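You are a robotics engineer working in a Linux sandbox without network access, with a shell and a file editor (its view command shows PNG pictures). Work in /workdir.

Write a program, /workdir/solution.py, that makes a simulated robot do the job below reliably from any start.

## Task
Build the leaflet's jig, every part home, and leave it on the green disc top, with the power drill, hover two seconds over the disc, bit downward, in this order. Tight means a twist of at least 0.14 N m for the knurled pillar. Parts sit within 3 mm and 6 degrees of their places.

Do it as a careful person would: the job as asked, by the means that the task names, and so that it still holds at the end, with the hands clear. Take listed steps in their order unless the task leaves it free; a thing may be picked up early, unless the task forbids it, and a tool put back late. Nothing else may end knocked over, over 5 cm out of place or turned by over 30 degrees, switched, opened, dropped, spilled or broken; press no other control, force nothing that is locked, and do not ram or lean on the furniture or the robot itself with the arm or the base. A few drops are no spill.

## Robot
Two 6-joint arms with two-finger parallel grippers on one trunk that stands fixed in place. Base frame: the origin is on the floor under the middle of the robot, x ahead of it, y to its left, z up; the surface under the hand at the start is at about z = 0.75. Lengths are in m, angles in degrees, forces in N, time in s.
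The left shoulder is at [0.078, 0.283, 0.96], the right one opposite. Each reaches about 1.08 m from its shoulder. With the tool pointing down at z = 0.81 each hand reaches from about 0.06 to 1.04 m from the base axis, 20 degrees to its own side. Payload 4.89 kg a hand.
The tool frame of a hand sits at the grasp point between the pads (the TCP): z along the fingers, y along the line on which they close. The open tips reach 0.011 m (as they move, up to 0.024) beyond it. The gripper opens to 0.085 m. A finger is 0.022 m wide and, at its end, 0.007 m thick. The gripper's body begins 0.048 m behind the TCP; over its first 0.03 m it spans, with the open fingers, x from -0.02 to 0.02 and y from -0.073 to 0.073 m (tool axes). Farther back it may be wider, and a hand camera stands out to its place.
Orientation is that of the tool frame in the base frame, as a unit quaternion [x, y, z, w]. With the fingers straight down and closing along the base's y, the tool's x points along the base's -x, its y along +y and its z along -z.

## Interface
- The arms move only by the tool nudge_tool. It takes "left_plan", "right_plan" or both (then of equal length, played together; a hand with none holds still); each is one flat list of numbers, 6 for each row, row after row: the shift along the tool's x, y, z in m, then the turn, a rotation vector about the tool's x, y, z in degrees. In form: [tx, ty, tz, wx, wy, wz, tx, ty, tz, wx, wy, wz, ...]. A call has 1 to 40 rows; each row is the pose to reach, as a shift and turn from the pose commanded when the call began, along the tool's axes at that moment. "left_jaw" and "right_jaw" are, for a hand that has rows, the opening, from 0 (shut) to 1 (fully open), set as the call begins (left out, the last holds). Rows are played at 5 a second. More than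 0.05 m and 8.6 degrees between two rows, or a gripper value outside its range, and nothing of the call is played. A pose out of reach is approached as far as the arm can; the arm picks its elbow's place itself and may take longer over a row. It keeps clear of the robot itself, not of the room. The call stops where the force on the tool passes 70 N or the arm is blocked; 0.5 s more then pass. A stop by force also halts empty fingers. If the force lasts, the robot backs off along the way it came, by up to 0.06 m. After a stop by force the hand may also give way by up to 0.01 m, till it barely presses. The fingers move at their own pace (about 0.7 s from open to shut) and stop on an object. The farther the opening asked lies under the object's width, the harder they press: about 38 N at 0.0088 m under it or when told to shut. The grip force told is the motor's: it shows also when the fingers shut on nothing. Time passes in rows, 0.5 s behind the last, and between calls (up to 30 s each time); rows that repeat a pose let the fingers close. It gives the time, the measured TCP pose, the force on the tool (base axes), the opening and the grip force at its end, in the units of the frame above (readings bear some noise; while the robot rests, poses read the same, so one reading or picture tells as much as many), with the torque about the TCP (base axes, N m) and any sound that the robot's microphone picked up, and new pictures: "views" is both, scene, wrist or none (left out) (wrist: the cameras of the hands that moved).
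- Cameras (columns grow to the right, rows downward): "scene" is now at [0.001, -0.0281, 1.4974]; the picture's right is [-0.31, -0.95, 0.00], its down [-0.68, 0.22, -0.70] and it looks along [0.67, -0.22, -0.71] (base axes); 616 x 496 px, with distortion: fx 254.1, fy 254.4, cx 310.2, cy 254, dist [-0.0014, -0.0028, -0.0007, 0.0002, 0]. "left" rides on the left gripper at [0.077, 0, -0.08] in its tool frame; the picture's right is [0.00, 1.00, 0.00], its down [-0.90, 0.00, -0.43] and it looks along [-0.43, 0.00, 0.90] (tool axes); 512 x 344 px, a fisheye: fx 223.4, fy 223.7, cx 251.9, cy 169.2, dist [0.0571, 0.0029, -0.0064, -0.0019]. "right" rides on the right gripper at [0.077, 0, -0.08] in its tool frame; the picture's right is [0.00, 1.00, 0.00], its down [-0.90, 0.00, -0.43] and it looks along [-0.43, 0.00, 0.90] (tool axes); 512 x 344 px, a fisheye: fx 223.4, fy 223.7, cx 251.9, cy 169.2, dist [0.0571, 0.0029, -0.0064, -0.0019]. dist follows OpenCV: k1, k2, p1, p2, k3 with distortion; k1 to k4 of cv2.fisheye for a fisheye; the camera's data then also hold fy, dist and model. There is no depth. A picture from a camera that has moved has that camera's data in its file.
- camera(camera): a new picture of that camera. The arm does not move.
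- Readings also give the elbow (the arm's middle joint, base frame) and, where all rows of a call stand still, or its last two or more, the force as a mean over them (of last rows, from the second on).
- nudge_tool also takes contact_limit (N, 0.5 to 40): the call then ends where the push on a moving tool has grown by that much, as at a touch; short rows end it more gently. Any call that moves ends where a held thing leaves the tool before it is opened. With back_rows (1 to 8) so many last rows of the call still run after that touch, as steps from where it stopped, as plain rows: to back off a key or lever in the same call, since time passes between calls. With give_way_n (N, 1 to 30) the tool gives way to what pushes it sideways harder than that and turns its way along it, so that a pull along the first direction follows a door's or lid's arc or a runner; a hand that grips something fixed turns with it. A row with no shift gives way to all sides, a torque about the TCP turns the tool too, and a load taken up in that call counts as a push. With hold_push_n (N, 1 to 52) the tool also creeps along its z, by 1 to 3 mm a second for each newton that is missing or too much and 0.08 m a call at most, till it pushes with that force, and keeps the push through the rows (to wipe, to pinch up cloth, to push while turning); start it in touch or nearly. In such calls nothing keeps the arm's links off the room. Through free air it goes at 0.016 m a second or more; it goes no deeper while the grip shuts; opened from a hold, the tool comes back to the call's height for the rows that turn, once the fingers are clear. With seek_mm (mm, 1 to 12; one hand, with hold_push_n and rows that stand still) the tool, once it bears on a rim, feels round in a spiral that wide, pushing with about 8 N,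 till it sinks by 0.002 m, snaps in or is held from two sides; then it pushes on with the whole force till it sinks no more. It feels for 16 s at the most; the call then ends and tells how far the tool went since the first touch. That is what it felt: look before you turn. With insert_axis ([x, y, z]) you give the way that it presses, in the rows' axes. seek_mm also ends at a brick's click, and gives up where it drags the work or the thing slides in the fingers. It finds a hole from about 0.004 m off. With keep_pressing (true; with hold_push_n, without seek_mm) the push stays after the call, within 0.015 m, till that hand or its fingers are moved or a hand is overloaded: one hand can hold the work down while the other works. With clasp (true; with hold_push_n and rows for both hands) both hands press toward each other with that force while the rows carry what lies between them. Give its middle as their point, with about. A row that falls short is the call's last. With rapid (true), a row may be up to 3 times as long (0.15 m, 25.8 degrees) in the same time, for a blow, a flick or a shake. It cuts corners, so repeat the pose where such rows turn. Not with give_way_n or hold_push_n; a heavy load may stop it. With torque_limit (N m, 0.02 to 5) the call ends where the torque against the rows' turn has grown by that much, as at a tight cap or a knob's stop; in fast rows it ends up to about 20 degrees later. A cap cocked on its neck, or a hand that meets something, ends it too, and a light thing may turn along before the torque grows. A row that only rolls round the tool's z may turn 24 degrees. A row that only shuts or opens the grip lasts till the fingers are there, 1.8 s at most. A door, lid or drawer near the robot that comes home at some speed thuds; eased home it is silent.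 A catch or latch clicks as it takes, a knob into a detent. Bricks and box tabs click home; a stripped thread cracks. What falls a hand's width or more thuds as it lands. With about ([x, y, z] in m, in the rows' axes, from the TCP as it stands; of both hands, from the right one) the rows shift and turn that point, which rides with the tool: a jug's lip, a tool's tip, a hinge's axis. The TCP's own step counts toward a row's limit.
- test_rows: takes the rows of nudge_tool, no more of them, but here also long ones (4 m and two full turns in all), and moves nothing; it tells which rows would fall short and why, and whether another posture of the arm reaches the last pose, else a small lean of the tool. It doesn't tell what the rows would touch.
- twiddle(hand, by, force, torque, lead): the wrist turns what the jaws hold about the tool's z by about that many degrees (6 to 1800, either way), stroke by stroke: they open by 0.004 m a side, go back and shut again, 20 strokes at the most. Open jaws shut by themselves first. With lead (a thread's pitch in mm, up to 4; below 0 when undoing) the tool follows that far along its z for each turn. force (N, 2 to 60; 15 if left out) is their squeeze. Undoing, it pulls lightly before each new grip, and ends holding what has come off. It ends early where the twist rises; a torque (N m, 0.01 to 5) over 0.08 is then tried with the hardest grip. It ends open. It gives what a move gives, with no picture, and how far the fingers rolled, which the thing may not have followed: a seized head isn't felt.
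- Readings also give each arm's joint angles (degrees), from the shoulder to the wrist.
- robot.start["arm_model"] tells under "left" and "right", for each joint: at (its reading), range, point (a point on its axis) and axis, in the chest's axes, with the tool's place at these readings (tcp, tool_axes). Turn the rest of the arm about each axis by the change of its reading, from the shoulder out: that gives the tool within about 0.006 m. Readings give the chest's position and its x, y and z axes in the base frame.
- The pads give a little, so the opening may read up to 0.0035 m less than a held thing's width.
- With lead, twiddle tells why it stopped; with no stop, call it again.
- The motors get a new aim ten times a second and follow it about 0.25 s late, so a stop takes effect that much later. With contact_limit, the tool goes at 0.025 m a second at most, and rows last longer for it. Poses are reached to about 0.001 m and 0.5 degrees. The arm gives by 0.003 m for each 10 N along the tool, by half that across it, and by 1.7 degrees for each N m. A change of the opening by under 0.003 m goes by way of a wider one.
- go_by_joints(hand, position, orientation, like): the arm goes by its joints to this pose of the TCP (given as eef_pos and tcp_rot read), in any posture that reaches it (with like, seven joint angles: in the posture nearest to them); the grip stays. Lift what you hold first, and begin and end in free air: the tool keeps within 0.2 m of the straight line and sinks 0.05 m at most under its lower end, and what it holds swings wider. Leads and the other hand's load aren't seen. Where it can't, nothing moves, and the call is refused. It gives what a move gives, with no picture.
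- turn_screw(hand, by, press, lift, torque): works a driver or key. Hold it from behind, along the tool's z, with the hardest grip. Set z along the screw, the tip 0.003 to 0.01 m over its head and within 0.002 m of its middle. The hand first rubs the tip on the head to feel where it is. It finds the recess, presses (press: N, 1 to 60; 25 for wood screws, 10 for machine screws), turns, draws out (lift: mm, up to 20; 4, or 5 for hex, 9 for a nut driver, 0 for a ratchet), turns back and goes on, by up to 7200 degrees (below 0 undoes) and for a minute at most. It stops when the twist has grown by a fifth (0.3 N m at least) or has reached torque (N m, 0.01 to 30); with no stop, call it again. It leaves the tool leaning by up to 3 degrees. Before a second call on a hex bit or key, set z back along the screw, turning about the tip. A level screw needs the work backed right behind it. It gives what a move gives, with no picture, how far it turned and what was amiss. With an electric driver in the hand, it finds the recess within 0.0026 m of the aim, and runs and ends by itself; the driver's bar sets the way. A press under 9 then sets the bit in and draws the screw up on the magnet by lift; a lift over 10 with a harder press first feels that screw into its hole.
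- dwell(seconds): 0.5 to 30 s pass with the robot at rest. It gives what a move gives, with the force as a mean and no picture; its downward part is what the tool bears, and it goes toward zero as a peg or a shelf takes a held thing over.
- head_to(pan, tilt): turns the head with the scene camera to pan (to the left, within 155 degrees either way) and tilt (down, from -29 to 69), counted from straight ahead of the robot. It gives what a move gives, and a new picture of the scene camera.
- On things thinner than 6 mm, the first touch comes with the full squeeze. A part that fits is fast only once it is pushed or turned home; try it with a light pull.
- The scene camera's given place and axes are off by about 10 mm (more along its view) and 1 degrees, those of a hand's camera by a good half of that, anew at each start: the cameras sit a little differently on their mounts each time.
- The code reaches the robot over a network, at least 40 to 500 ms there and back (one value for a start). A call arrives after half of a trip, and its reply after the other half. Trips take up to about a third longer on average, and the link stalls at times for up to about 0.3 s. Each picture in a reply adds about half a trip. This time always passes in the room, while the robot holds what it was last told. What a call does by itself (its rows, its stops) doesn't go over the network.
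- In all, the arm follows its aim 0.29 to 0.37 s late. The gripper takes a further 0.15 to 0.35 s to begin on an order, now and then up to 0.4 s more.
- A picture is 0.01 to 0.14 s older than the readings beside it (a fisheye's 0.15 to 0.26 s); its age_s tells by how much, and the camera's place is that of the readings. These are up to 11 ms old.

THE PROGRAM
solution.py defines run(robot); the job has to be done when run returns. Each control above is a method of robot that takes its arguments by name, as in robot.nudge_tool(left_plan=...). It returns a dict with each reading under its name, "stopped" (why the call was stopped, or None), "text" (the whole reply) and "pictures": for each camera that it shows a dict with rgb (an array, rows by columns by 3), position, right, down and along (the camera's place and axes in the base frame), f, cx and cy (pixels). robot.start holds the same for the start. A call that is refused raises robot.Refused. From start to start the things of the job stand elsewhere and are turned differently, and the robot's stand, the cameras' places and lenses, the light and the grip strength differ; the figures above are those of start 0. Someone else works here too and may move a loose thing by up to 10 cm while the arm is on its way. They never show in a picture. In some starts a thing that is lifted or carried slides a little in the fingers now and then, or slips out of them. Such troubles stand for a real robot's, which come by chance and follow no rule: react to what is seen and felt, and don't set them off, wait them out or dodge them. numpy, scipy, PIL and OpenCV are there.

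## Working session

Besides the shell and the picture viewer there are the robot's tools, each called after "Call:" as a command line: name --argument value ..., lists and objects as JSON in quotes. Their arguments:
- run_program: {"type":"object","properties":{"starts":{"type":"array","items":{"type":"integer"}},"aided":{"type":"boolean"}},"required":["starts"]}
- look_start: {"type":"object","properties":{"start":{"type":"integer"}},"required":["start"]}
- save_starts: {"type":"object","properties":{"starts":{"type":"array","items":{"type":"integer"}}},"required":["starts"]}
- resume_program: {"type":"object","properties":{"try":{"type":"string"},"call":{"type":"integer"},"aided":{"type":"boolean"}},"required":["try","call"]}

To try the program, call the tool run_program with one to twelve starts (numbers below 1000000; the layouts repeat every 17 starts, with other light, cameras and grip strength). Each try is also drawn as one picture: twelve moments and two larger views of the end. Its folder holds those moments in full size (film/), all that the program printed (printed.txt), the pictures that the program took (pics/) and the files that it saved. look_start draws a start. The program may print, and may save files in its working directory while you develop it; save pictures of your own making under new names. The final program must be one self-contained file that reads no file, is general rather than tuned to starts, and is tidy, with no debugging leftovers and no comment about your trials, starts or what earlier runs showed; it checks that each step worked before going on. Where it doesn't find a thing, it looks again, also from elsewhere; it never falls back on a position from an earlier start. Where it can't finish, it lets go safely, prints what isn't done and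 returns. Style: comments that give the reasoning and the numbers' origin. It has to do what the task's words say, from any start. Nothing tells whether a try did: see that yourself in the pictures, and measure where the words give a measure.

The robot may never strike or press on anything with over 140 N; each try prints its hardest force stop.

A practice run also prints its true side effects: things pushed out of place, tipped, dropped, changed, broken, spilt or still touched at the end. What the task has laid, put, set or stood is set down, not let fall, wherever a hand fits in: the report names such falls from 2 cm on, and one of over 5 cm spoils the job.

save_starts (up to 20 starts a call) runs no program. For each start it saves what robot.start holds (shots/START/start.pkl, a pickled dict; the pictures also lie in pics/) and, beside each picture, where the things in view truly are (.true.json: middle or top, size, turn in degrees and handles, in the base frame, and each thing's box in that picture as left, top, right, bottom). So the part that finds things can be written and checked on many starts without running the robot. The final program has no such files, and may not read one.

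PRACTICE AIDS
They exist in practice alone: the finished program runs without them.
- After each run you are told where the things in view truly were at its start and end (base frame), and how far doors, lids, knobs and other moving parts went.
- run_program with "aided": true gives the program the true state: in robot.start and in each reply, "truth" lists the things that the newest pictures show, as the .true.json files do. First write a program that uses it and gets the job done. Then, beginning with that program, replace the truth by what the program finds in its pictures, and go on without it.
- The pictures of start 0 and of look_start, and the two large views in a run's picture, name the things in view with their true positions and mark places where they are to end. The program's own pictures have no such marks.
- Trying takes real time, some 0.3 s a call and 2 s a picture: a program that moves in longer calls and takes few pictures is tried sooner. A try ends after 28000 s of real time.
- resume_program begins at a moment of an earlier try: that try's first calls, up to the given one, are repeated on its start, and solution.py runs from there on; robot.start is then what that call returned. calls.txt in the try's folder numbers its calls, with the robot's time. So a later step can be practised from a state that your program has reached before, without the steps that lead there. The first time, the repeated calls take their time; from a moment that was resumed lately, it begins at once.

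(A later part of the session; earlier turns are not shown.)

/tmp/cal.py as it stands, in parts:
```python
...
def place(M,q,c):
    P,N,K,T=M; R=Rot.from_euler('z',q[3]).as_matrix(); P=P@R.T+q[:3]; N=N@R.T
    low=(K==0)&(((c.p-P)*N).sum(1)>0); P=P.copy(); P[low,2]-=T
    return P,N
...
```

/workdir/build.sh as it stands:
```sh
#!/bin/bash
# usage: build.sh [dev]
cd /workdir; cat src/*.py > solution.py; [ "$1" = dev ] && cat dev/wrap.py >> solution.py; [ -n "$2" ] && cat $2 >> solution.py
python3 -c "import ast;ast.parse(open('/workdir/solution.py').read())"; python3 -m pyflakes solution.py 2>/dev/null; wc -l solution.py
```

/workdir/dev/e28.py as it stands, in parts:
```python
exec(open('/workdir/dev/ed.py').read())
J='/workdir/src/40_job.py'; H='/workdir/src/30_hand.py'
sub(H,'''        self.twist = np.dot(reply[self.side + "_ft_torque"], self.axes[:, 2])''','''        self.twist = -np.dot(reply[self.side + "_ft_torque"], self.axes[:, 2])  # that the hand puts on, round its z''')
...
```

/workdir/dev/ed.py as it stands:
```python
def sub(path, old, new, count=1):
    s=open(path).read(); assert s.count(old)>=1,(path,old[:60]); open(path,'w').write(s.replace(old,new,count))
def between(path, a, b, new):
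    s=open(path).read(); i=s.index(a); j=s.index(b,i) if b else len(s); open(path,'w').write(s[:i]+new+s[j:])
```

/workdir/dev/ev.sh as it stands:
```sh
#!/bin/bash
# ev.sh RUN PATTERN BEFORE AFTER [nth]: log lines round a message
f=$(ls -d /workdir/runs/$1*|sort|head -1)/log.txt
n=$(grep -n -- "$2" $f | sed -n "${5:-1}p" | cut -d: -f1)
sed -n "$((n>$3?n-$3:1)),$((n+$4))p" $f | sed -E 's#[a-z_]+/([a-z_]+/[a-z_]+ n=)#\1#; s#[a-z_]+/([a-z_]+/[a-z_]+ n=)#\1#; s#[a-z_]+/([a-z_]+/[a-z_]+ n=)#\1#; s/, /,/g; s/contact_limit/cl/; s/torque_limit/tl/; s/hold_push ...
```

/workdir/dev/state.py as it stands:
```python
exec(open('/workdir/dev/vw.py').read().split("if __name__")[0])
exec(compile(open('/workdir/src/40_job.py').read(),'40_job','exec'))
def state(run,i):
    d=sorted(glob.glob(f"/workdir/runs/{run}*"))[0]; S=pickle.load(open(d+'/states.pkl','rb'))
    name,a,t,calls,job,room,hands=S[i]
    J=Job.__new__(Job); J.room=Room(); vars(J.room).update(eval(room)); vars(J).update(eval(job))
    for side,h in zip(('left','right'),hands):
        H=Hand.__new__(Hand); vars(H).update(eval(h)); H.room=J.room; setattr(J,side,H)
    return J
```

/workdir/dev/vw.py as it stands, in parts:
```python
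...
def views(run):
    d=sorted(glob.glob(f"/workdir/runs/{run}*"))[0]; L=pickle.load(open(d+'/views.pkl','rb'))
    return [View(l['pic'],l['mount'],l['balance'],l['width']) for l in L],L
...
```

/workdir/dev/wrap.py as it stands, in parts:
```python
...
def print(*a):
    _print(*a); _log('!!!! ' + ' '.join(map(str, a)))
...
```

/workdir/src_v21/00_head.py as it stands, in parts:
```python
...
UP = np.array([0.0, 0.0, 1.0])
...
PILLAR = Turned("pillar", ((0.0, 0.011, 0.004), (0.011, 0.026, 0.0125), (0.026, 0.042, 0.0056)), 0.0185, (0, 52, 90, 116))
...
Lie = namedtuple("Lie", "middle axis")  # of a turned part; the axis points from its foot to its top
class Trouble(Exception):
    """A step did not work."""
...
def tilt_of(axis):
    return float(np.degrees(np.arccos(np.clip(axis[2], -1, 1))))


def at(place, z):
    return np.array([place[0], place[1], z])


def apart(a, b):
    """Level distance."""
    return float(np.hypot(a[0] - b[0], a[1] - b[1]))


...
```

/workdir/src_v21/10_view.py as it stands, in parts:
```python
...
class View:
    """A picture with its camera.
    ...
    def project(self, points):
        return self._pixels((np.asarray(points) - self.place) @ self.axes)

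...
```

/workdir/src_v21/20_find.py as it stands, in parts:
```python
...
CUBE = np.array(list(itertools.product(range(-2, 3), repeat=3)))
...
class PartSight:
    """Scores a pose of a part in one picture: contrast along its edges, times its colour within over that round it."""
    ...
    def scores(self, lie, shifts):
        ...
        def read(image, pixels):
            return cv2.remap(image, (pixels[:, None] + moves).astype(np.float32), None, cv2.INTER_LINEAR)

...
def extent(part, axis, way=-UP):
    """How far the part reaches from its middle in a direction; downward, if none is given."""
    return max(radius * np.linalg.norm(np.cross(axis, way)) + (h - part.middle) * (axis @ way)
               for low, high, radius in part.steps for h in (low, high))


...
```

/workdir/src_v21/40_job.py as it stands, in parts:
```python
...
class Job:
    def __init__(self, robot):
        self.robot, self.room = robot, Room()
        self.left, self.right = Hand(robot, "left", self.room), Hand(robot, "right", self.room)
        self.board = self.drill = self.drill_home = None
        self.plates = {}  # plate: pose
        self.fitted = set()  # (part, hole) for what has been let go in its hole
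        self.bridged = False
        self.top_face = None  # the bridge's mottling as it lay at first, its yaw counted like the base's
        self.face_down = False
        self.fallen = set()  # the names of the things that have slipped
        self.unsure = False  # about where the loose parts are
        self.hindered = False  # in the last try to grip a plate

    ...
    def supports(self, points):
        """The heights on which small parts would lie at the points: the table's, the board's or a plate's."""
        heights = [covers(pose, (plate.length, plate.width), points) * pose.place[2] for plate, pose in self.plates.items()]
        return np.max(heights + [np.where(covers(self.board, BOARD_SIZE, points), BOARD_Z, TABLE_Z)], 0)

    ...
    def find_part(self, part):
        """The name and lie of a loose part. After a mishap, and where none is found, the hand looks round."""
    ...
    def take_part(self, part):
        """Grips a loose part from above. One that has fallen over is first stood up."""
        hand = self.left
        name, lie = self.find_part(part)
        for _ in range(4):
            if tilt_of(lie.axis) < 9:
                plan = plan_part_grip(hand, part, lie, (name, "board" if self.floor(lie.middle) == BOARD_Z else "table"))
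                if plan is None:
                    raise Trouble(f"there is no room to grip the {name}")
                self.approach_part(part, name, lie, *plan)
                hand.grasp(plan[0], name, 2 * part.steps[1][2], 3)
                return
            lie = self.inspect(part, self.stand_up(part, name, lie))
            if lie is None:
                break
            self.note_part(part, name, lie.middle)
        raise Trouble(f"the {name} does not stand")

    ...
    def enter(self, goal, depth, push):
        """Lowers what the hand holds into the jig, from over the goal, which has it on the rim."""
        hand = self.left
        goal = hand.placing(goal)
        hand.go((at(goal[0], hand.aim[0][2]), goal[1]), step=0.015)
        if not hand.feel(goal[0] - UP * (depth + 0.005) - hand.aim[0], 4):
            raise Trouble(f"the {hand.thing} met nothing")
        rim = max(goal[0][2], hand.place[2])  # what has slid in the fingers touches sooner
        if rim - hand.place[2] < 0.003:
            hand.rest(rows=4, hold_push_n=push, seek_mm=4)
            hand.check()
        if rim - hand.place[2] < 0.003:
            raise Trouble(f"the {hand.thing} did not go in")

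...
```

```bash
cd /workdir && W=190 dev/ev.sh 026_start57 "slipped out" 6 14 1; echo; W=190 dev/ev.sh 026_start51 "base slipped out" 6 14 1
```

```text
671.6 r take_plate/go n=3  p=[0.5995,0.2112,0.8215] yaw=41.8 lean=0.1 F=[-0.5,-0.6,0.7] T=[-0.02,0.0,0.01] w=0.07 g=0.0 
674.9 r feel/go n=12 {'cl': 6} p=[0.6001,0.2107,0.7911] yaw=41.8 lean=0.1 F=[0.7,0.0,0.0] T=[-0.01,0.06,0.02] w=0.07 g=0.1 
677.0 r grasp/rest n=3 0.044 p=[0.5995,0.211,0.7915] yaw=41.8 lean=0.2 F=[-1.7,1.4,1.1] T=[0.03,0.32,-0.05] w=0.0541 g=34.0 
678.6 r move_base/go n=3  p=[0.5995,0.2121,0.8202] yaw=41.8 lean=0.2 F=[-0.3,-0.1,0.3] T=[0.01,0.0,0.01] w=0.0546 g=0.1 
679.8 r check/rest n=3  p=[0.5992,0.2115,0.8175] yaw=41.9 lean=0.2 F=[-0.6,1.2,0.7] T=[-0.01,-0.04,0.04] w=0.0444 g=0.3 ['row 2: the held thing left the tool
681.9 r let_go/rest n=3 0.07 p=[0.5992,0.2116,0.8175] yaw=41.9 lean=0.1 F=[-0.1,0.0,-0.0] T=[0.04,0.0,-0.01] w=0.0704 g=0.0 
!!!! jig to disc: the base slipped out of the fingers
683.7 r travel/go n=4  p=[0.6338,0.2418,0.8975] yaw=41.5 lean=0.1 F=[0.6,-0.4,0.0] T=[-0.02,0.01,0.0] w=0.0704 g=0.1 
view 52
TRUE jig base [0.6,0.215,0.777] yaw 42.0 tilt 0
TRUE jig bridge [0.6,0.215,0.804] yaw 42.0 tilt 0
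TRUE knurled pillar [0.646,0.257,0.794] yaw -103.0 tilt 0
TRUE drill bush [0.616,0.23,0.81] yaw 82.0 tilt 0
TRUE knurled pillar [0.554,0.174,0.794] yaw -25.0 tilt 0
TRUE drill bush [0.583,0.2,0.81] yaw 42.0 tilt 0
TRUE jig board [0.641,0.262,0.76] yaw -90.0 tilt 0
match_plate [0.5992,0.2129,0.811] 41.9 [0.57,0.31,0.34,0.57]
685.8 r travel/go n=3 0.07 p=[0.5997,0.2135,0.8422] yaw=41.8 lean=0.2 F=[-0.6,-0.2,-0.1] T=[0.03,-0.04,0.02] w=0.0704 g=0.0 
view 53
match_plate [0.599,0.2128,0.811] 41.9 [0.53,0.31,0.31,0.53]
687.9 r take_plate/go n=3  p=[0.5995,0.2128,0.8214] yaw=41.8 lean=0.2 F=[0.2,0.5,0.1] T=[0.0,0.0,0.0] w=0.0704 g=0.0 

866.6 r feel/go n=11 {'cl': 6} p=[0.6061,0.2142,0.7923] yaw=41.3 lean=0.3 F=[0.8,0.1,0.6] T=[0.0,0.01,0.0] w=0.0696 g=0.1 
868.4 r grasp/rest n=3 0.044 p=[0.6055,0.2146,0.7931] yaw=41.3 lean=0.2 F=[-0.7,2.3,1.0] T=[0.01,-0.15,-0.01] w=0.0539 g=36.6 
869.7 r move_base/go n=3  p=[0.6054,0.2135,0.8179] yaw=41.4 lean=0.1 F=[-0.2,-0.6,-7.5] T=[-0.01,-0.02,-0.02] w=0.0539 g=36.8 
873.7 r travel/go n=26  p=[0.5054,0.2281,0.9637] yaw=41.3 lean=0.2 F=[0.3,0.3,-0.2] T=[0.0,0.08,0.01] w=0.0438 g=0.1 ['row 7: the held thing left the tool
875.0 r check/rest n=3  p=[0.5055,0.2279,0.9634] yaw=41.5 lean=0.4 F=[-0.0,0.1,-0.1] T=[-0.01,0.0,0.0] w=0.0438 g=0.0 
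876.8 r let_go/rest n=3 0.07 p=[0.5055,0.2279,0.9634] yaw=41.5 lean=0.4 F=[-0.1,-0.1,-0.1] T=[0.04,-0.02,-0.02] w=0.0701 g=0.0 
!!!! jig to disc: the base slipped out of the fingers
878.4 r travel/go n=4  p=[0.54,0.2591,0.8783] yaw=41.5 lean=0.4 F=[-1.1,0.4,0.0] T=[-0.01,0.03,-0.01] w=0.0701 g=0.0 
view 86
TRUE jig base [0.601,0.214,0.777] yaw 41.0 tilt 0
TRUE jig bridge [0.601,0.213,0.804] yaw 42.0 tilt 0
TRUE knurled pillar [0.554,0.173,0.794] yaw 172.0 tilt 0
TRUE drill bush [0.617,0.228,0.81] yaw 109.0 tilt 0
TRUE knurled pillar [0.647,0.255,0.794] yaw 112.0 tilt 0
TRUE drill bush [0.584,0.199,0.81] yaw -133.0 tilt 0
match_plate None [0.0,0.0,0.0]
880.8 r travel/go n=7  p=[0.5084,0.2525,1.008] yaw=81.4 lean=0.4 F=[0.7,-0.1,-0.1] T=[-0.02,0.0,0.0] w=0.0706 g=0.1 
view 87
match_plate [0.6042,0.2163,0.811] 41.4 [0.0,0.0,0.0,0.64]
883.4 r travel/go n=7  p=[0.5994,0.2935,0.9006] yaw=41.6 lean=0.1 F=[-0.5,0.6,1.3] T=[0.01,0.01,0.01] w=0.0701 g=0.1 
view 88
```

```bash
cd /workdir && cat dev/vw.py | head -30; cat > dev/q12.py <<'EOF'
exec(open('/workdir/dev/state.py').read())
V=views('026_start44'); ims=[]
for i,c in ((20,(0.514,0.24)),(21,(0.517,0.288)),(25,(0.517,0.288)),(26,(0.517,0.288))):
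    v=V[i] if not isinstance(V[i],dict) else View(V[i]['pic'],V[i]['mount'],V[i]['balance'],V[i]['width'])
    p=v.project(np.array([*c,0.771])).astype(int)
    ims.append(cv2.resize(v.raw[max(p[1]-40,0):p[1]+40,p[0]-40:p[0]+40],(400,400),interpolation=cv2.INTER_CUBIC))
cv2.imwrite('pics/m.png',np.clip(np.hstack(ims)[...,::-1]*1.3,0,255).astype(np.uint8))
EOF
python3 dev/q12.py
```

```text
exec(open('/workdir/dev/data.py').read())
def views(run):
    d=sorted(glob.glob(f"/workdir/runs/{run}*"))[0]; L=pickle.load(open(d+'/views.pkl','rb'))
    return [View(l['pic'],l['mount'],l['balance'],l['width']) for l in L],L
def bgr(v): return v.raw[...,::-1].astype(np.uint8)
if __name__=='__main__' and len(sys.argv)>2:
    V,L=views(sys.argv[1]); idx=[int(a) for a in sys.argv[4:]]
    mont([bgr(V[i]) for i in idx],'/workdir/pics/m.png',int(sys.argv[2]),float(sys.argv[3]))Traceback (most recent call last):
  File "/workdir/dev/q12.py", line 4, in <module>
    v=V[i] if not isinstance(V[i],dict) else View(V[i]['pic'],V[i]['mount'],V[i]['balance'],V[i]['width'])
                             ~^^^
IndexError: tuple index out of range
```

View /workdir/pics/m.png

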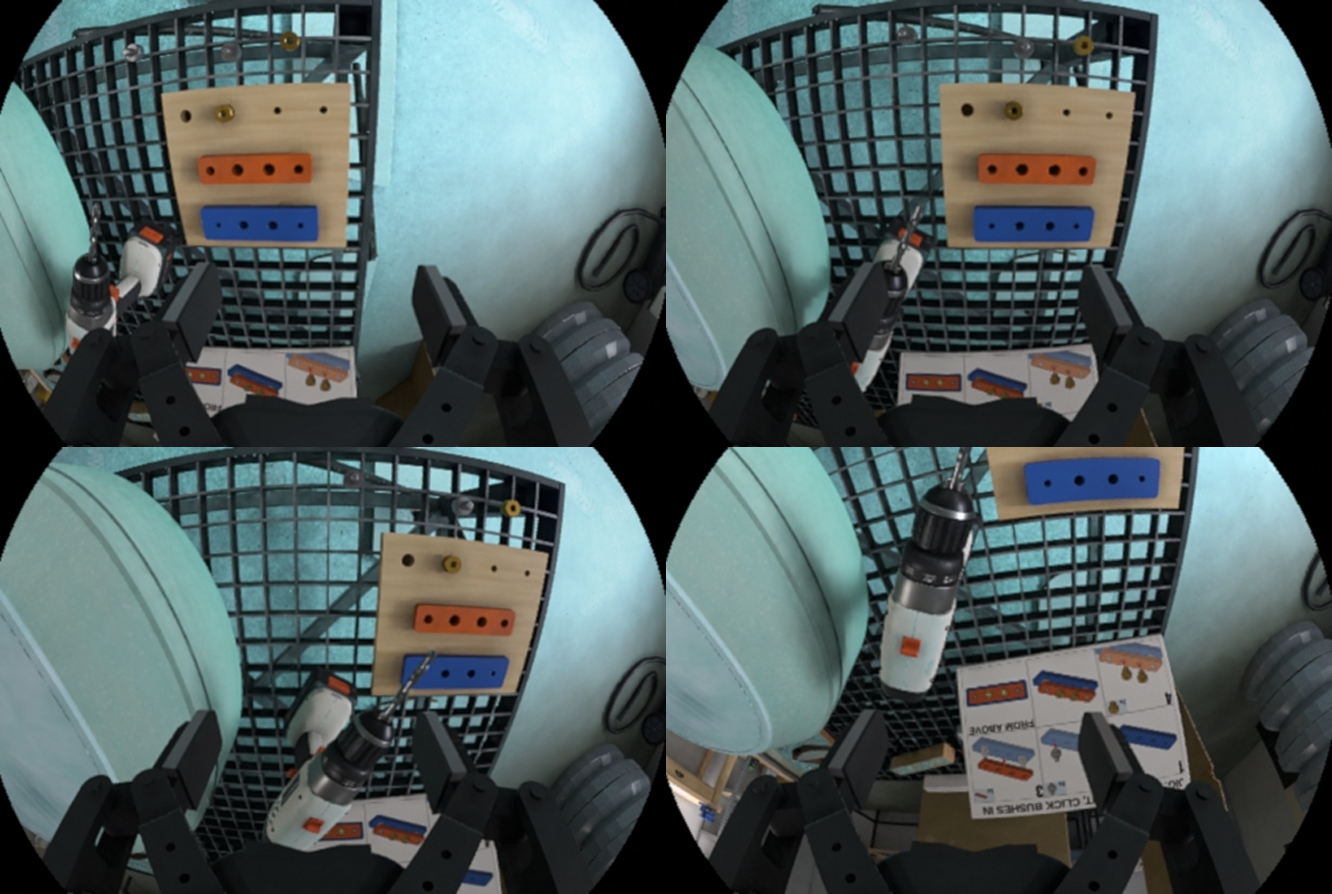

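```bash
cd /workdir && sed -i "s/^V=views('026_start44')/V,L=views('026_start44')/" dev/q12.py && python3 dev/q12.py; grep -n "TRUE knurled" runs/026_start44/log.txt | head -14;  W=200 dev/ev.sh 026_start44 "view 21" 3 1 1; grep -n "^22[0-9]\.\|^230" runs/026_start44/log.txt | cut -c1-260; grep -n -B1 -A2 "t=22\| 22[5-9]\.\| 230\." runs/026_start44/calls.txt | cut -c1-200 | head -20
```

```text
7:        TRUE knurled pillar [0.514, 0.24, 0.771] yaw 105.0 tilt 0
9:        TRUE knurled pillar [0.605, 0.295, 0.78] yaw 0.0 tilt 0
70:        TRUE knurled pillar [0.766, 0.321, 0.815] yaw 30.0 tilt 0
126:        TRUE knurled pillar [0.766, 0.321, 0.794] yaw 35.0 tilt 0
130:        TRUE knurled pillar [0.514, 0.24, 0.771] yaw 105.0 tilt 0
136:        TRUE knurled pillar [0.517, 0.288, 0.771] yaw -107.0 tilt 179
140:        TRUE knurled pillar [0.517, 0.288, 0.771] yaw -107.0 tilt 180
141:        TRUE knurled pillar [0.766, 0.321, 0.794] yaw 35.0 tilt 0
164:        TRUE knurled pillar [0.761, 0.197, 0.818] yaw -151.0 tilt 179
180:        TRUE knurled pillar [0.515, 0.286, 0.771] yaw -102.0 tilt 180
209:        TRUE knurled pillar [0.76, 0.196, 0.819] yaw -147.0 tilt 180
210:        TRUE knurled pillar [0.766, 0.321, 0.794] yaw 34.0 tilt 0
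255:        TRUE knurled pillar [0.761, 0.199, 0.818] yaw -146.0 tilt 180
256:        TRUE knurled pillar [0.768, 0.324, 0.794] yaw 34.0 tilt 0
227.1 l travel/go n=13  p=[0.5929,0.2421,0.8577] yaw=0.0 lean=0.1 F=[0.1,1.2,-0.3] T=[-0.03,0.04,-0.02] w=0.085 g=0.0 
view 20
230.0 l travel/go n=7  p=[0.5103,0.2456,0.8358] yaw=-45.2 lean=0.3 F=[0.3,0.1,0.6] T=[0.01,0.0,-0.05] w=0.085 g=0.1 
view 21
TRUE knurled pillar [0.517,0.288,0.771] yaw -107.0 tilt 179
128:221.7 l fit_pillar/locate/look_at/travel/go n=3  p=[0.766, 0.2091, 0.8707] yaw=-90.2 lean=0.2 F=[0.2, 0.2, 0.4] T=[0.02, 0.01, 0.02] w=0.085 g=0.2 
132:227.1 l find_part/inspect/look_at/travel/go n=13  p=[0.5929, 0.2421, 0.8577] yaw=0.0 lean=0.1 F=[0.1, 1.2, -0.3] T=[-0.03, 0.04, -0.02] w=0.085 g=0.0 
134:230.0 l find_part/inspect/look_at/travel/go n=7  p=[0.5103, 0.2456, 0.8358] yaw=-45.2 lean=0.3 F=[0.3, 0.1, 0.6] T=[0.01, 0.0, -0.05] w=0.085 g=0.1 
96-96 222.1 s camera
97:97 227.1 s nudge_tool
98:98 227.4 s camera
99:99 230.0 s nudge_tool
100:100 230.3 s camera
101-101 235.8 s nudge_tool
102-102 236.1 s camera
```

View /workdir/pics/m.png

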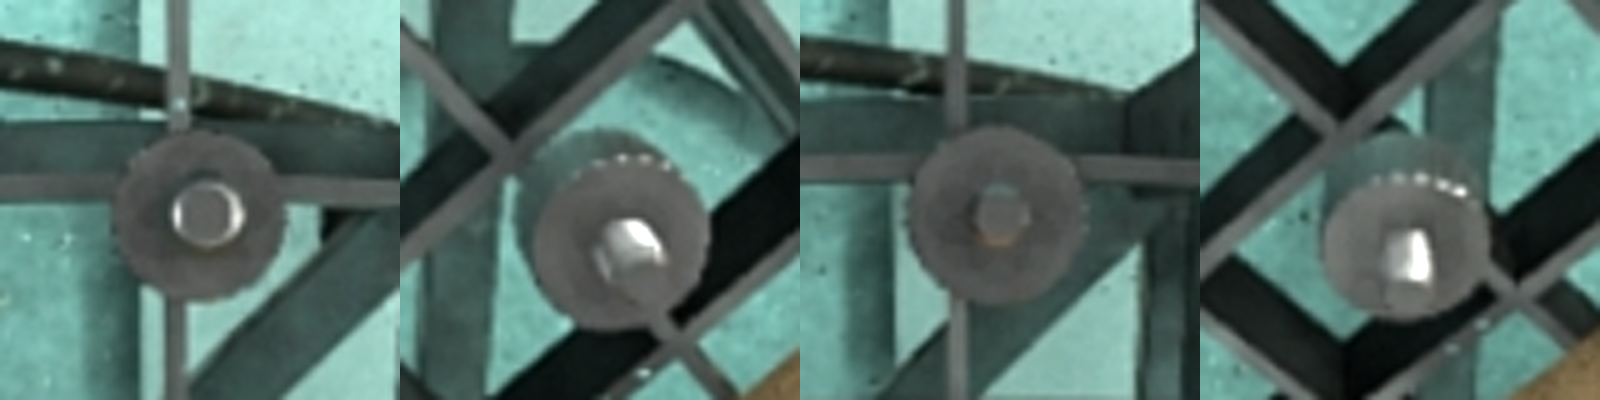

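```bash
cd /workdir && cat dev/data.py | head -20; cat > dev/q13.py <<'EOF'
exec(open('/workdir/dev/state.py').read())
import os
def best(sights,lie):
    for step in (0.0015,0.001,0.0007,0.0005,0.0003):
        sh=CUBE*step*(1,1,ZF)
        s=np.mean([x.scores(lie,sh) for x in sights],0); lie=Lie(lie.middle+sh[s.argmax()],lie.axis)
    return s.max(),lie
rows=[]
for d in sorted(glob.glob('/workdir/runs/02*')+glob.glob('/workdir/runs/019*')):
    run=os.path.basename(d)
    try: V,L=views(run)
    except Exception: continue
    for i in range(len(V)-1):
        if 'inspect' in L[i]['who'] and 'inspect' in L[i+1]['who'] and 'inspect' not in L[i-1]['who']:
            tr=[[t for t in L[k]['truth'] or [] if 'pillar' in t['name']] for k in (i,i+1)]
            c=[t for t in tr[0] if t in tr[1] and apart(t['centre'],V[i].place)<0.015 and (t['tilt']<3 or t['tilt']>177)]
            if not c: continue
            t=c[0]; foot=t['centre'][2]-0.021
            sights=[PartSight(v,PILLAR) for v in V[i:i+2]]
            out=[]
            for ZF in (1,0):
                u,lu=best(sights,Lie(at(t['centre'],foot+0.0185),UP)); w,lw=best(sights,Lie(at(t['centre'],foot+0.042-0.0185),-UP))
                out+=[u,w,w/u,(lu.middle[2]-foot-0.0185)*1000]
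            print(run,i,t['tilt'],round(foot,3),np.round(out,2),flush=True)
EOF
OMP_NUM_THREADS=1 python3 dev/q13.py > /tmp/q13.txt; awk '{print}' /tmp/q13.txt | tr -s ' ' | cut -c1-100
```

```text
import sys,pickle,glob,time,os
sys.path.insert(0,'/workdir/dev')
for f in sorted(glob.glob('/workdir/src/[0-3]*.py')): exec(compile(open(f).read(),f,'exec'))
from mont import mont
np.set_printoptions(precision=4,suppress=True,linewidth=160)
def load(run):
    L=pickle.load(open(run+'/log.pkl','rb'))
    T={}
    for l in L:
        for t in l[4] or []:
            if 'centre' in t: T.setdefault(t['name'],{})[tuple(t['centre'])]=t
    T={k:list(v.values()) for k,v in T.items()}
    V=[(l[0],View(l[2],width=l[3][l[1]+'_width'] if l[1]!='scene' else 0.085)) for l in L]
    return V,T,L
def calib(V,T,tags=('survey','plates','low'),verbose=False):
    vs=[v for t,v in V if t in tags]
    poses={}
    for p in (BASE,BRIDGE):
        for v in vs[1:]:
            q=spot_plate(v,p,BOARD_Z+p.thick)
019_start24 11 0 0.759 [ 0.38 0.37 0.98 -0.1 0.38 0.32 0.83 -0. ]
019_start24 17 0 0.75 [ 0.4 0.41 1.03 4.1 0.38 0.4 1.06 -0. ]
019_start25 13 0 0.759 [ 0.37 0.37 1. 1.2 0.36 0.31 0.86 -0. ]
019_start25 19 0 0.75 [ 0.37 0.36 0.97 -1.2 0.37 0.33 0.91 -0. ]
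019_start31 11 0 0.759 [ 0.34 0.31 0.91 1. 0.34 0.28 0.82 -0. ]
019_start31 18 0 0.759 [ 0.38 0.36 0.93 0.3 0.38 0.31 0.81 -0. ]
019_start31 27 0 0.759 [ 0.37 0.36 0.97 -0. 0.37 0.32 0.86 -0. ]
019_start31 36 0 0.759 [ 0.38 0.37 0.96 0.3 0.38 0.32 0.83 -0. ]
019_start31 45 0 0.759 [ 0.39 0.37 0.95 0.1 0.39 0.32 0.81 -0. ]
019_start36 13 0 0.75 [ 0.41 0.42 1.04 -0.4 0.4 0.37 0.92 -0. ]
019_start38 13 0 0.75 [ 0.37 0.38 1.01 0.9 0.37 0.36 0.96 -0. ]
019_start38 19 0 0.75 [ 0.32 0.32 1.02 3.5 0.3 0.32 1.05 -0. ]
019_start5 13 0 0.759 [ 0.38 0.37 0.97 0.5 0.39 0.31 0.81 -0. ]
019_start5 19 0 0.75 [ 0.33 0.37 1.14 4.2 0.33 0.36 1.08 -0. ]
020_start25 16 0 0.759 [ 0.39 0.38 0.98 0.4 0.38 0.32 0.82 -0. ]
020_start25 22 0 0.75 [ 0.29 0.3 1.01 1.5 0.28 0.27 0.97 -0. ]
020_start31 13 0 0.759 [ 0.36 0.35 0.96 -1.2 0.36 0.31 0.87 -0. ]
020_start31 19 0 0.759 [ 0.37 0.36 0.96 0.9 0.37 0.3 0.79 -0. ]
020_start38 16 0 0.75 [ 0.34 0.35 1.02 2.9 0.31 0.34 1.09 -0. ]
020_start38 30 0 0.77 [ 0.43 0.42 0.96 0.2 0.43 0.37 0.84 -0. ]
020_start5 16 0 0.759 [ 0.39 0.38 0.99 -0.2 0.39 0.32 0.83 -0. ]
020_start5 22 0 0.75 [ 0.24 0.28 1.18 -0.1 0.24 0.28 1.16 -0. ]
020_start5 31 0 0.75 [ 0.35 0.38 1.1 -1.4 0.35 0.36 1.04 -0. ]
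020_start5 39 0 0.77 [ 0.45 0.43 0.94 -1.7 0.43 0.34 0.8 -0. ]
020_start5 48 0 0.77 [ 0.44 0.41 0.93 0.5 0.44 0.35 0.78 -0. ]
020_start5 57 0 0.77 [ 0.45 0.41 0.91 -0.7 0.44 0.35 0.79 -0. ]
020_start5 66 0 0.77 [ 0.45 0.42 0.93 -1. 0.44 0.34 0.77 -0. ]
020_start5 75 0 0.77 [ 0.45 0.41 0.92 -0.9 0.44 0.35 0.79 -0. ]
020_start5 84 0 0.77 [ 0.45 0.42 0.93 -1. 0.45 0.35 0.78 -0. ]
021_start12 13 0 0.75 [ 0.27 0.28 1.01 2.1 0.27 0.27 1.03 -0. ]
021_start12 19 0 0.75 [ 0.34 0.35 1.01 0.1 0.34 0.34 1.01 -0. ]
021_start31 13 0 0.759 [ 0.35 0.33 0.96 0.9 0.34 0.29 0.86 -0. ]
021_start31 19 0 0.759 [ 0.4 0.39 0.98 0.7 0.4 0.34 0.85 -0. ]
021_start38 16 0 0.75 [ 0.34 0.35 1.02 3.2 0.32 0.34 1.07 -0. ]
021_start38 33 0 0.77 [ 0.43 0.42 0.96 -0.4 0.43 0.36 0.83 -0. ]
021_start5 16 0 0.759 [ 0.38 0.37 0.97 1.8 0.38 0.33 0.87 -0. ]
021_start5 22 0 0.75 [ 0.34 0.38 1.11 3.2 0.34 0.38 1.11 -0. ]
022_start13 26 0 0.759 [ 0.37 0.35 0.95 1.3 0.37 0.31 0.83 -0. ]
022_start13 37 0 0.75 [ 0.29 0.3 1.04 1.5 0.29 0.3 1.01 -0. ]
022_start14 13 0 0.759 [ 0.39 0.37 0.96 0.5 0.39 0.32 0.81 -0. ]
022_start14 19 0 0.759 [ 0.43 0.4 0.94 1.4 0.43 0.35 0.81 -0. ]
022_start15 13 0 0.759 [ 0.42 0.37 0.89 1. 0.42 0.33 0.78 -0. ]
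022_start15 19 0 0.75 [ 0.36 0.37 1.04 0.9 0.36 0.34 0.95 -0. ]
022_start16 13 0 0.759 [ 0.37 0.34 0.93 -0.2 0.37 0.29 0.79 -0. ]
022_start16 19 0 0.75 [ 0.36 0.36 0.99 -2.9 0.35 0.32 0.93 -0. ]
022_start34 16 0 0.759 [ 0.41 0.39 0.95 0.9 0.41 0.33 0.81 -0. ]
022_start34 22 0 0.75 [ 0.31 0.32 1.05 -1.7 0.3 0.3 0.99 -0. ]
022_start34 30 0 0.77 [ 0.41 0.4 0.98 0.3 0.41 0.34 0.83 -0. ]
022_start35 24 0 0.77 [ 0.43 0.42 0.98 -2.1 0.43 0.35 0.82 -0. ]
022_start35 30 0 0.75 [ 0.36 0.36 1.02 0.5 0.35 0.35 0.98 -0. ]
022_start41 13 0 0.759 [ 0.34 0.32 0.94 1. 0.34 0.29 0.85 -0. ]
022_start41 19 0 0.75 [ 0.34 0.36 1.04 2.9 0.35 0.32 0.92 -0. ]
022_start42 16 0 0.759 [ 0.42 0.41 0.99 0.5 0.42 0.35 0.83 -0. ]
022_start42 22 0 0.75 [ 0.32 0.34 1.05 -1.9 0.32 0.32 0.99 -0. ]
023_start37 17 0 0.75 [ 0.36 0.36 0.98 2.2 0.36 0.35 0.97 -0. ]
023_start40 14 0 0.75 [ 0.32 0.33 1.02 0.5 0.32 0.31 0.98 -0. ]
023_start48 14 0 0.759 [ 0.33 0.3 0.91 -1.1 0.32 0.29 0.89 -0. ]
024_start40 14 0 0.75 [ 0.34 0.33 0.97 -0. 0.34 0.31 0.92 -0. ]
024_start48 14 0 0.759 [ 0.34 0.32 0.94 -1.6 0.34 0.28 0.84 -0. ]
025_start37 17 0 0.75 [ 0.36 0.35 0.97 1. 0.36 0.33 0.93 -0. ]
025_start37 23 0 0.75 [ 0.35 0.35 1. 2.4 0.35 0.35 1. -0. ]
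025_start40 14 0 0.75 [ 0.33 0.32 0.96 -1.6 0.32 0.3 0.94 -0. ]
025_start40 20 0 0.75 [ 0.33 0.33 1. -1.5 0.32 0.3 0.92 -0. ]
025_start48 14 0 0.759 [ 0.33 0.3 0.93 -0.2 0.33 0.27 0.82 -0. ]
025_start48 20 0 0.759 [ 0.4 0.39 0.97 -0. 0.4 0.33 0.83 -0. ]
026_start43 14 0 0.759 [ 0.41 0.38 0.93 0.8 0.41 0.34 0.84 -0. ]
026_start43 20 0 0.759 [ 0.45 0.44 0.97 0.3 0.46 0.38 0.83 -0. ]
026_start44 14 0 0.759 [ 0.37 0.35 0.95 -1.5 0.36 0.29 0.8 -0. ]
026_start44 25 180 0.75 [ 0.28 0.34 1.2 5.2 0.21 0.33 1.59 -0. ]
026_start44 34 180 0.75 [ 0.27 0.33 1.2 5. 0.23 0.33 1.41 -0. ]
026_start44 52 180 0.75 [ 0.26 0.32 1.23 4.7 0.22 0.31 1.44 -0. ]
026_start44 61 180 0.75 [ 0.27 0.33 1.19 5. 0.22 0.32 1.46 -0. ]
026_start44 70 180 0.75 [ 0.29 0.35 1.21 7.2 0.23 0.34 1.45 -0. ]
026_start44 79 180 0.75 [ 0.29 0.35 1.22 6.6 0.24 0.35 1.46 -0. ]
026_start44 88 180 0.75 [ 0.29 0.36 1.25 6.6 0.23 0.35 1.5 -0. ]
026_start45 19 0 0.75 [ 0.38 0.39 1.01 3.2 0.36 0.37 1.03 -0. ]
026_start45 28 0 0.77 [ 0.39 0.35 0.92 0.3 0.39 0.31 0.81 -0. ]
026_start51 17 0 0.759 [ 0.33 0.3 0.91 -0.3 0.33 0.24 0.74 -0. ]
026_start51 23 0 0.75 [ 0.31 0.29 0.96 -1.9 0.3 0.27 0.91 -0. ]
026_start51 37 0 0.77 [ 0.37 0.34 0.9 0.8 0.38 0.29 0.77 -0. ]
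026_start53 17 0 0.759 [ 0.39 0.37 0.96 -1.5 0.38 0.32 0.85 -0. ]
026_start53 23 0 0.75 [ 0.31 0.32 1.04 0.8 0.31 0.28 0.92 -0. ]
026_start53 31 0 0.784 [ 0.29 0.29 1.01 -0.6 0.29 0.28 0.98 -0. ]
026_start54 28 0 0.77 [ 0.45 0.42 0.93 1.2 0.45 0.38 0.84 -0. ]
026_start54 34 0 0.75 [ 0.37 0.38 1.02 3.6 0.36 0.37 1.04 -0. ]
026_start55 17 0 0.75 [ 0.32 0.32 0.99 2.3 0.31 0.31 0.98 -0. ]
026_start55 23 0 0.75 [ 0.37 0.38 1.02 1.9 0.36 0.35 0.97 -0. ]
026_start57 22 0 0.77 [ 0.39 0.38 0.98 0.3 0.4 0.33 0.83 -0. ]
026_start57 28 0 0.75 [ 0.33 0.33 1.02 0.8 0.33 0.3 0.92 -0. ]
```

```bash
cd /workdir && grep -c "did not go in" runs/02[1-6]*/log.txt | grep -v ":0"; cat > dev/e29.py <<'EOF'
exec(open('/workdir/dev/ed.py').read())
J='/workdir/src/40_job.py'
sub(J,'''        name, lie = self.find_part(part)
        for _ in range(4):
''','''        name, lie = self.find_part(part)
        # A pillar that stands on its pin looks nearly as one on its thread does, but it won't go in.
        if self.misfits > 1 and tilt_of(lie.axis) < 9 and lie.middle[2] - self.supports(lie.middle) > part.middle - 0.003:
            self.misfits, lie = 0, Lie(lie.middle + UP * (extent(part, -UP) - part.middle), -UP)
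        for _ in range(4):
''')
sub(J,'''        if rim - hand.place[2] < 0.003:
            raise Trouble(f"the {hand.thing} did not go in")
''','''        self.misfits = self.misfits + 1 if rim - hand.place[2] < 0.003 else 0
        if self.misfits:
            raise Trouble(f"the {hand.thing} did not go in")
''')
sub(J,'''        self.unsure = False  # about''','''        self.misfits = 0  # how many times in a row a part did not go in
        self.unsure = False  # about''')
EOF
python3 dev/e29.py; cat dev/q8.py; python3 dev/q8.py 02 | cut -c1-260
```

```text
runs/026_start44/log.txt:8
import re,glob,sys
for f in sorted(glob.glob('/workdir/runs/%s*/log.txt'%sys.argv[1])):
    L=open(f).read().split('\n'); out=[]; g=None
    P=lambda l: eval(re.search(r'p=(\[.*?\])',l)[1])
    for i,l in enumerate(L):
        if 'grasp/rest' in l: g=l; last=None
        if g and ('set_down/feel' in l or 'enter/feel' in l) and last is None:
            last=l; kind='drill' if 'drill' in g else 'plate' if 'take_plate' in g else 'part'
            if kind!='part' and 'enter' not in l:
                dz=(P(l)[2]-P(g)[2])*1000; dz=min((dz-k for k in (0,20,-20,227)),key=abs)
                out.append(f"{kind}:{dz:.0f}")
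        if 'slipped out' in l:
            prev=[x for x in L[:i] if re.match(r'\d',x) and 'check' not in x and 'withdraw' not in x][-1]
            nxt=next((x for x in L[i:] if 'fit_part' in x or ('bridge' in l and 'TRUE jig bridge' in x)),'')
            out.append(f"<{l.split(': the ')[1][:6]} after {float(prev.split()[0])-float(g.split()[0]):.0f}s {'/'.join(prev.split()[2].split('/')[-3:-1])} {re.search(r'tilt ([0-9]+)',nxt)[0] if nxt else ''}>")
    print(f.split('/')[-2],*out)
020_start25 plate:0 <bridge after 3s fit_bridge/carry_low tilt 0> plate:0 plate:0 drill:0 drill:6 drill:-0
020_start31 plate:0 plate:1 drill:9 drill:-2
020_start38 plate:0 plate:1 drill:-0 drill:-0
020_start5 plate:-0 <pillar after 8s fit_pillar/carry_low tilt 0>
021_start12 <bush 1 after 2s fit_bush/carry_low tilt 0> <bush 1 after 4s fit_bush/carry_low tilt 0> plate:0 plate:1 drill:-0 drill:-5 drill:0
021_start31 <bush 2 after 9s fit_bush/carry_low tilt 0> plate:0 plate:1 drill:-0 drill:5 drill:3
021_start38 plate:0 plate:1 drill:0 drill:-0 drill:-0
021_start5 plate:-0 <bush 2 after 4s fit_bush/carry_low tilt 0> plate:0 plate:1 drill:0 drill:2 drill:0
022_start13 plate:0 plate:0 plate:1 drill:-0 drill:-0 drill:0
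022_start14 <bridge after 10s fit_bridge/carry_low tilt 180> plate:0 plate:1 drill:1 drill:-6 drill:0
022_start15 plate:0 plate:0 drill:1 drill:-0 drill:0
022_start16 plate:0 plate:1 drill:0 drill:-0 drill:0
022_start34 plate:0 <pillar after 9s fit_pillar/carry_low tilt 0> <bush 1 after 9s fit_bush/carry_low tilt 0> <bush 2 after 3s fit_bush/carry_low tilt 0> plate:0 plate:1 drill:-0 drill:0 drill:-0
022_start35 plate:1 plate:0 drill:0 drill:-0 drill:-0
022_start41 <bush 2 after 10s fit_bush/carry_low tilt 0> plate:1 drill:3 drill:-6 drill:5
022_start42 plate:0 plate:0 plate:1 drill:0 drill:5 drill:5
023_start37 plate:0
023_start40
023_start48
024_start40
024_start48
025_start37 plate:-0 plate:0
025_start40 plate:0 plate:0 plate:0
025_start48 plate:-0 plate:0 plate:0
026_start43 plate:0 plate:0 drill:-0 drill:1 drill:2
026_start44
026_start45 plate:0 plate:0 drill:0 drill:-0 drill:0
026_start51 plate:0 <pillar after 5s fit_pillar/carry_low tilt 121> <bridge after 5s fit_bridge/carry_low tilt 0> <bush 1 after 11s fit_bush/carry_low tilt 0> <bush 2 after 4s carry_low/travel tilt 0> plate:0 <base s after 5s move_base/travel > plate:0 drill:0
026_start53 plate:0 <pillar after 15s fit_pillar/carry_low tilt 0> plate:0 plate:0 drill:10 drill:6 drill:1
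026_start54 plate:-0 plate:0 plate:0 drill:0 drill:-9 drill:0
026_start55 plate:0 plate:1 drill:0 drill:1 drill:0
026_start57 plate:-0 <base s after 2s jig_to_disc/move_base > plate:1 drill:1 drill:-10 drill:-0
```

```bash
cd /workdir && ./build.sh dev
```

```text
1959 solution.py
```

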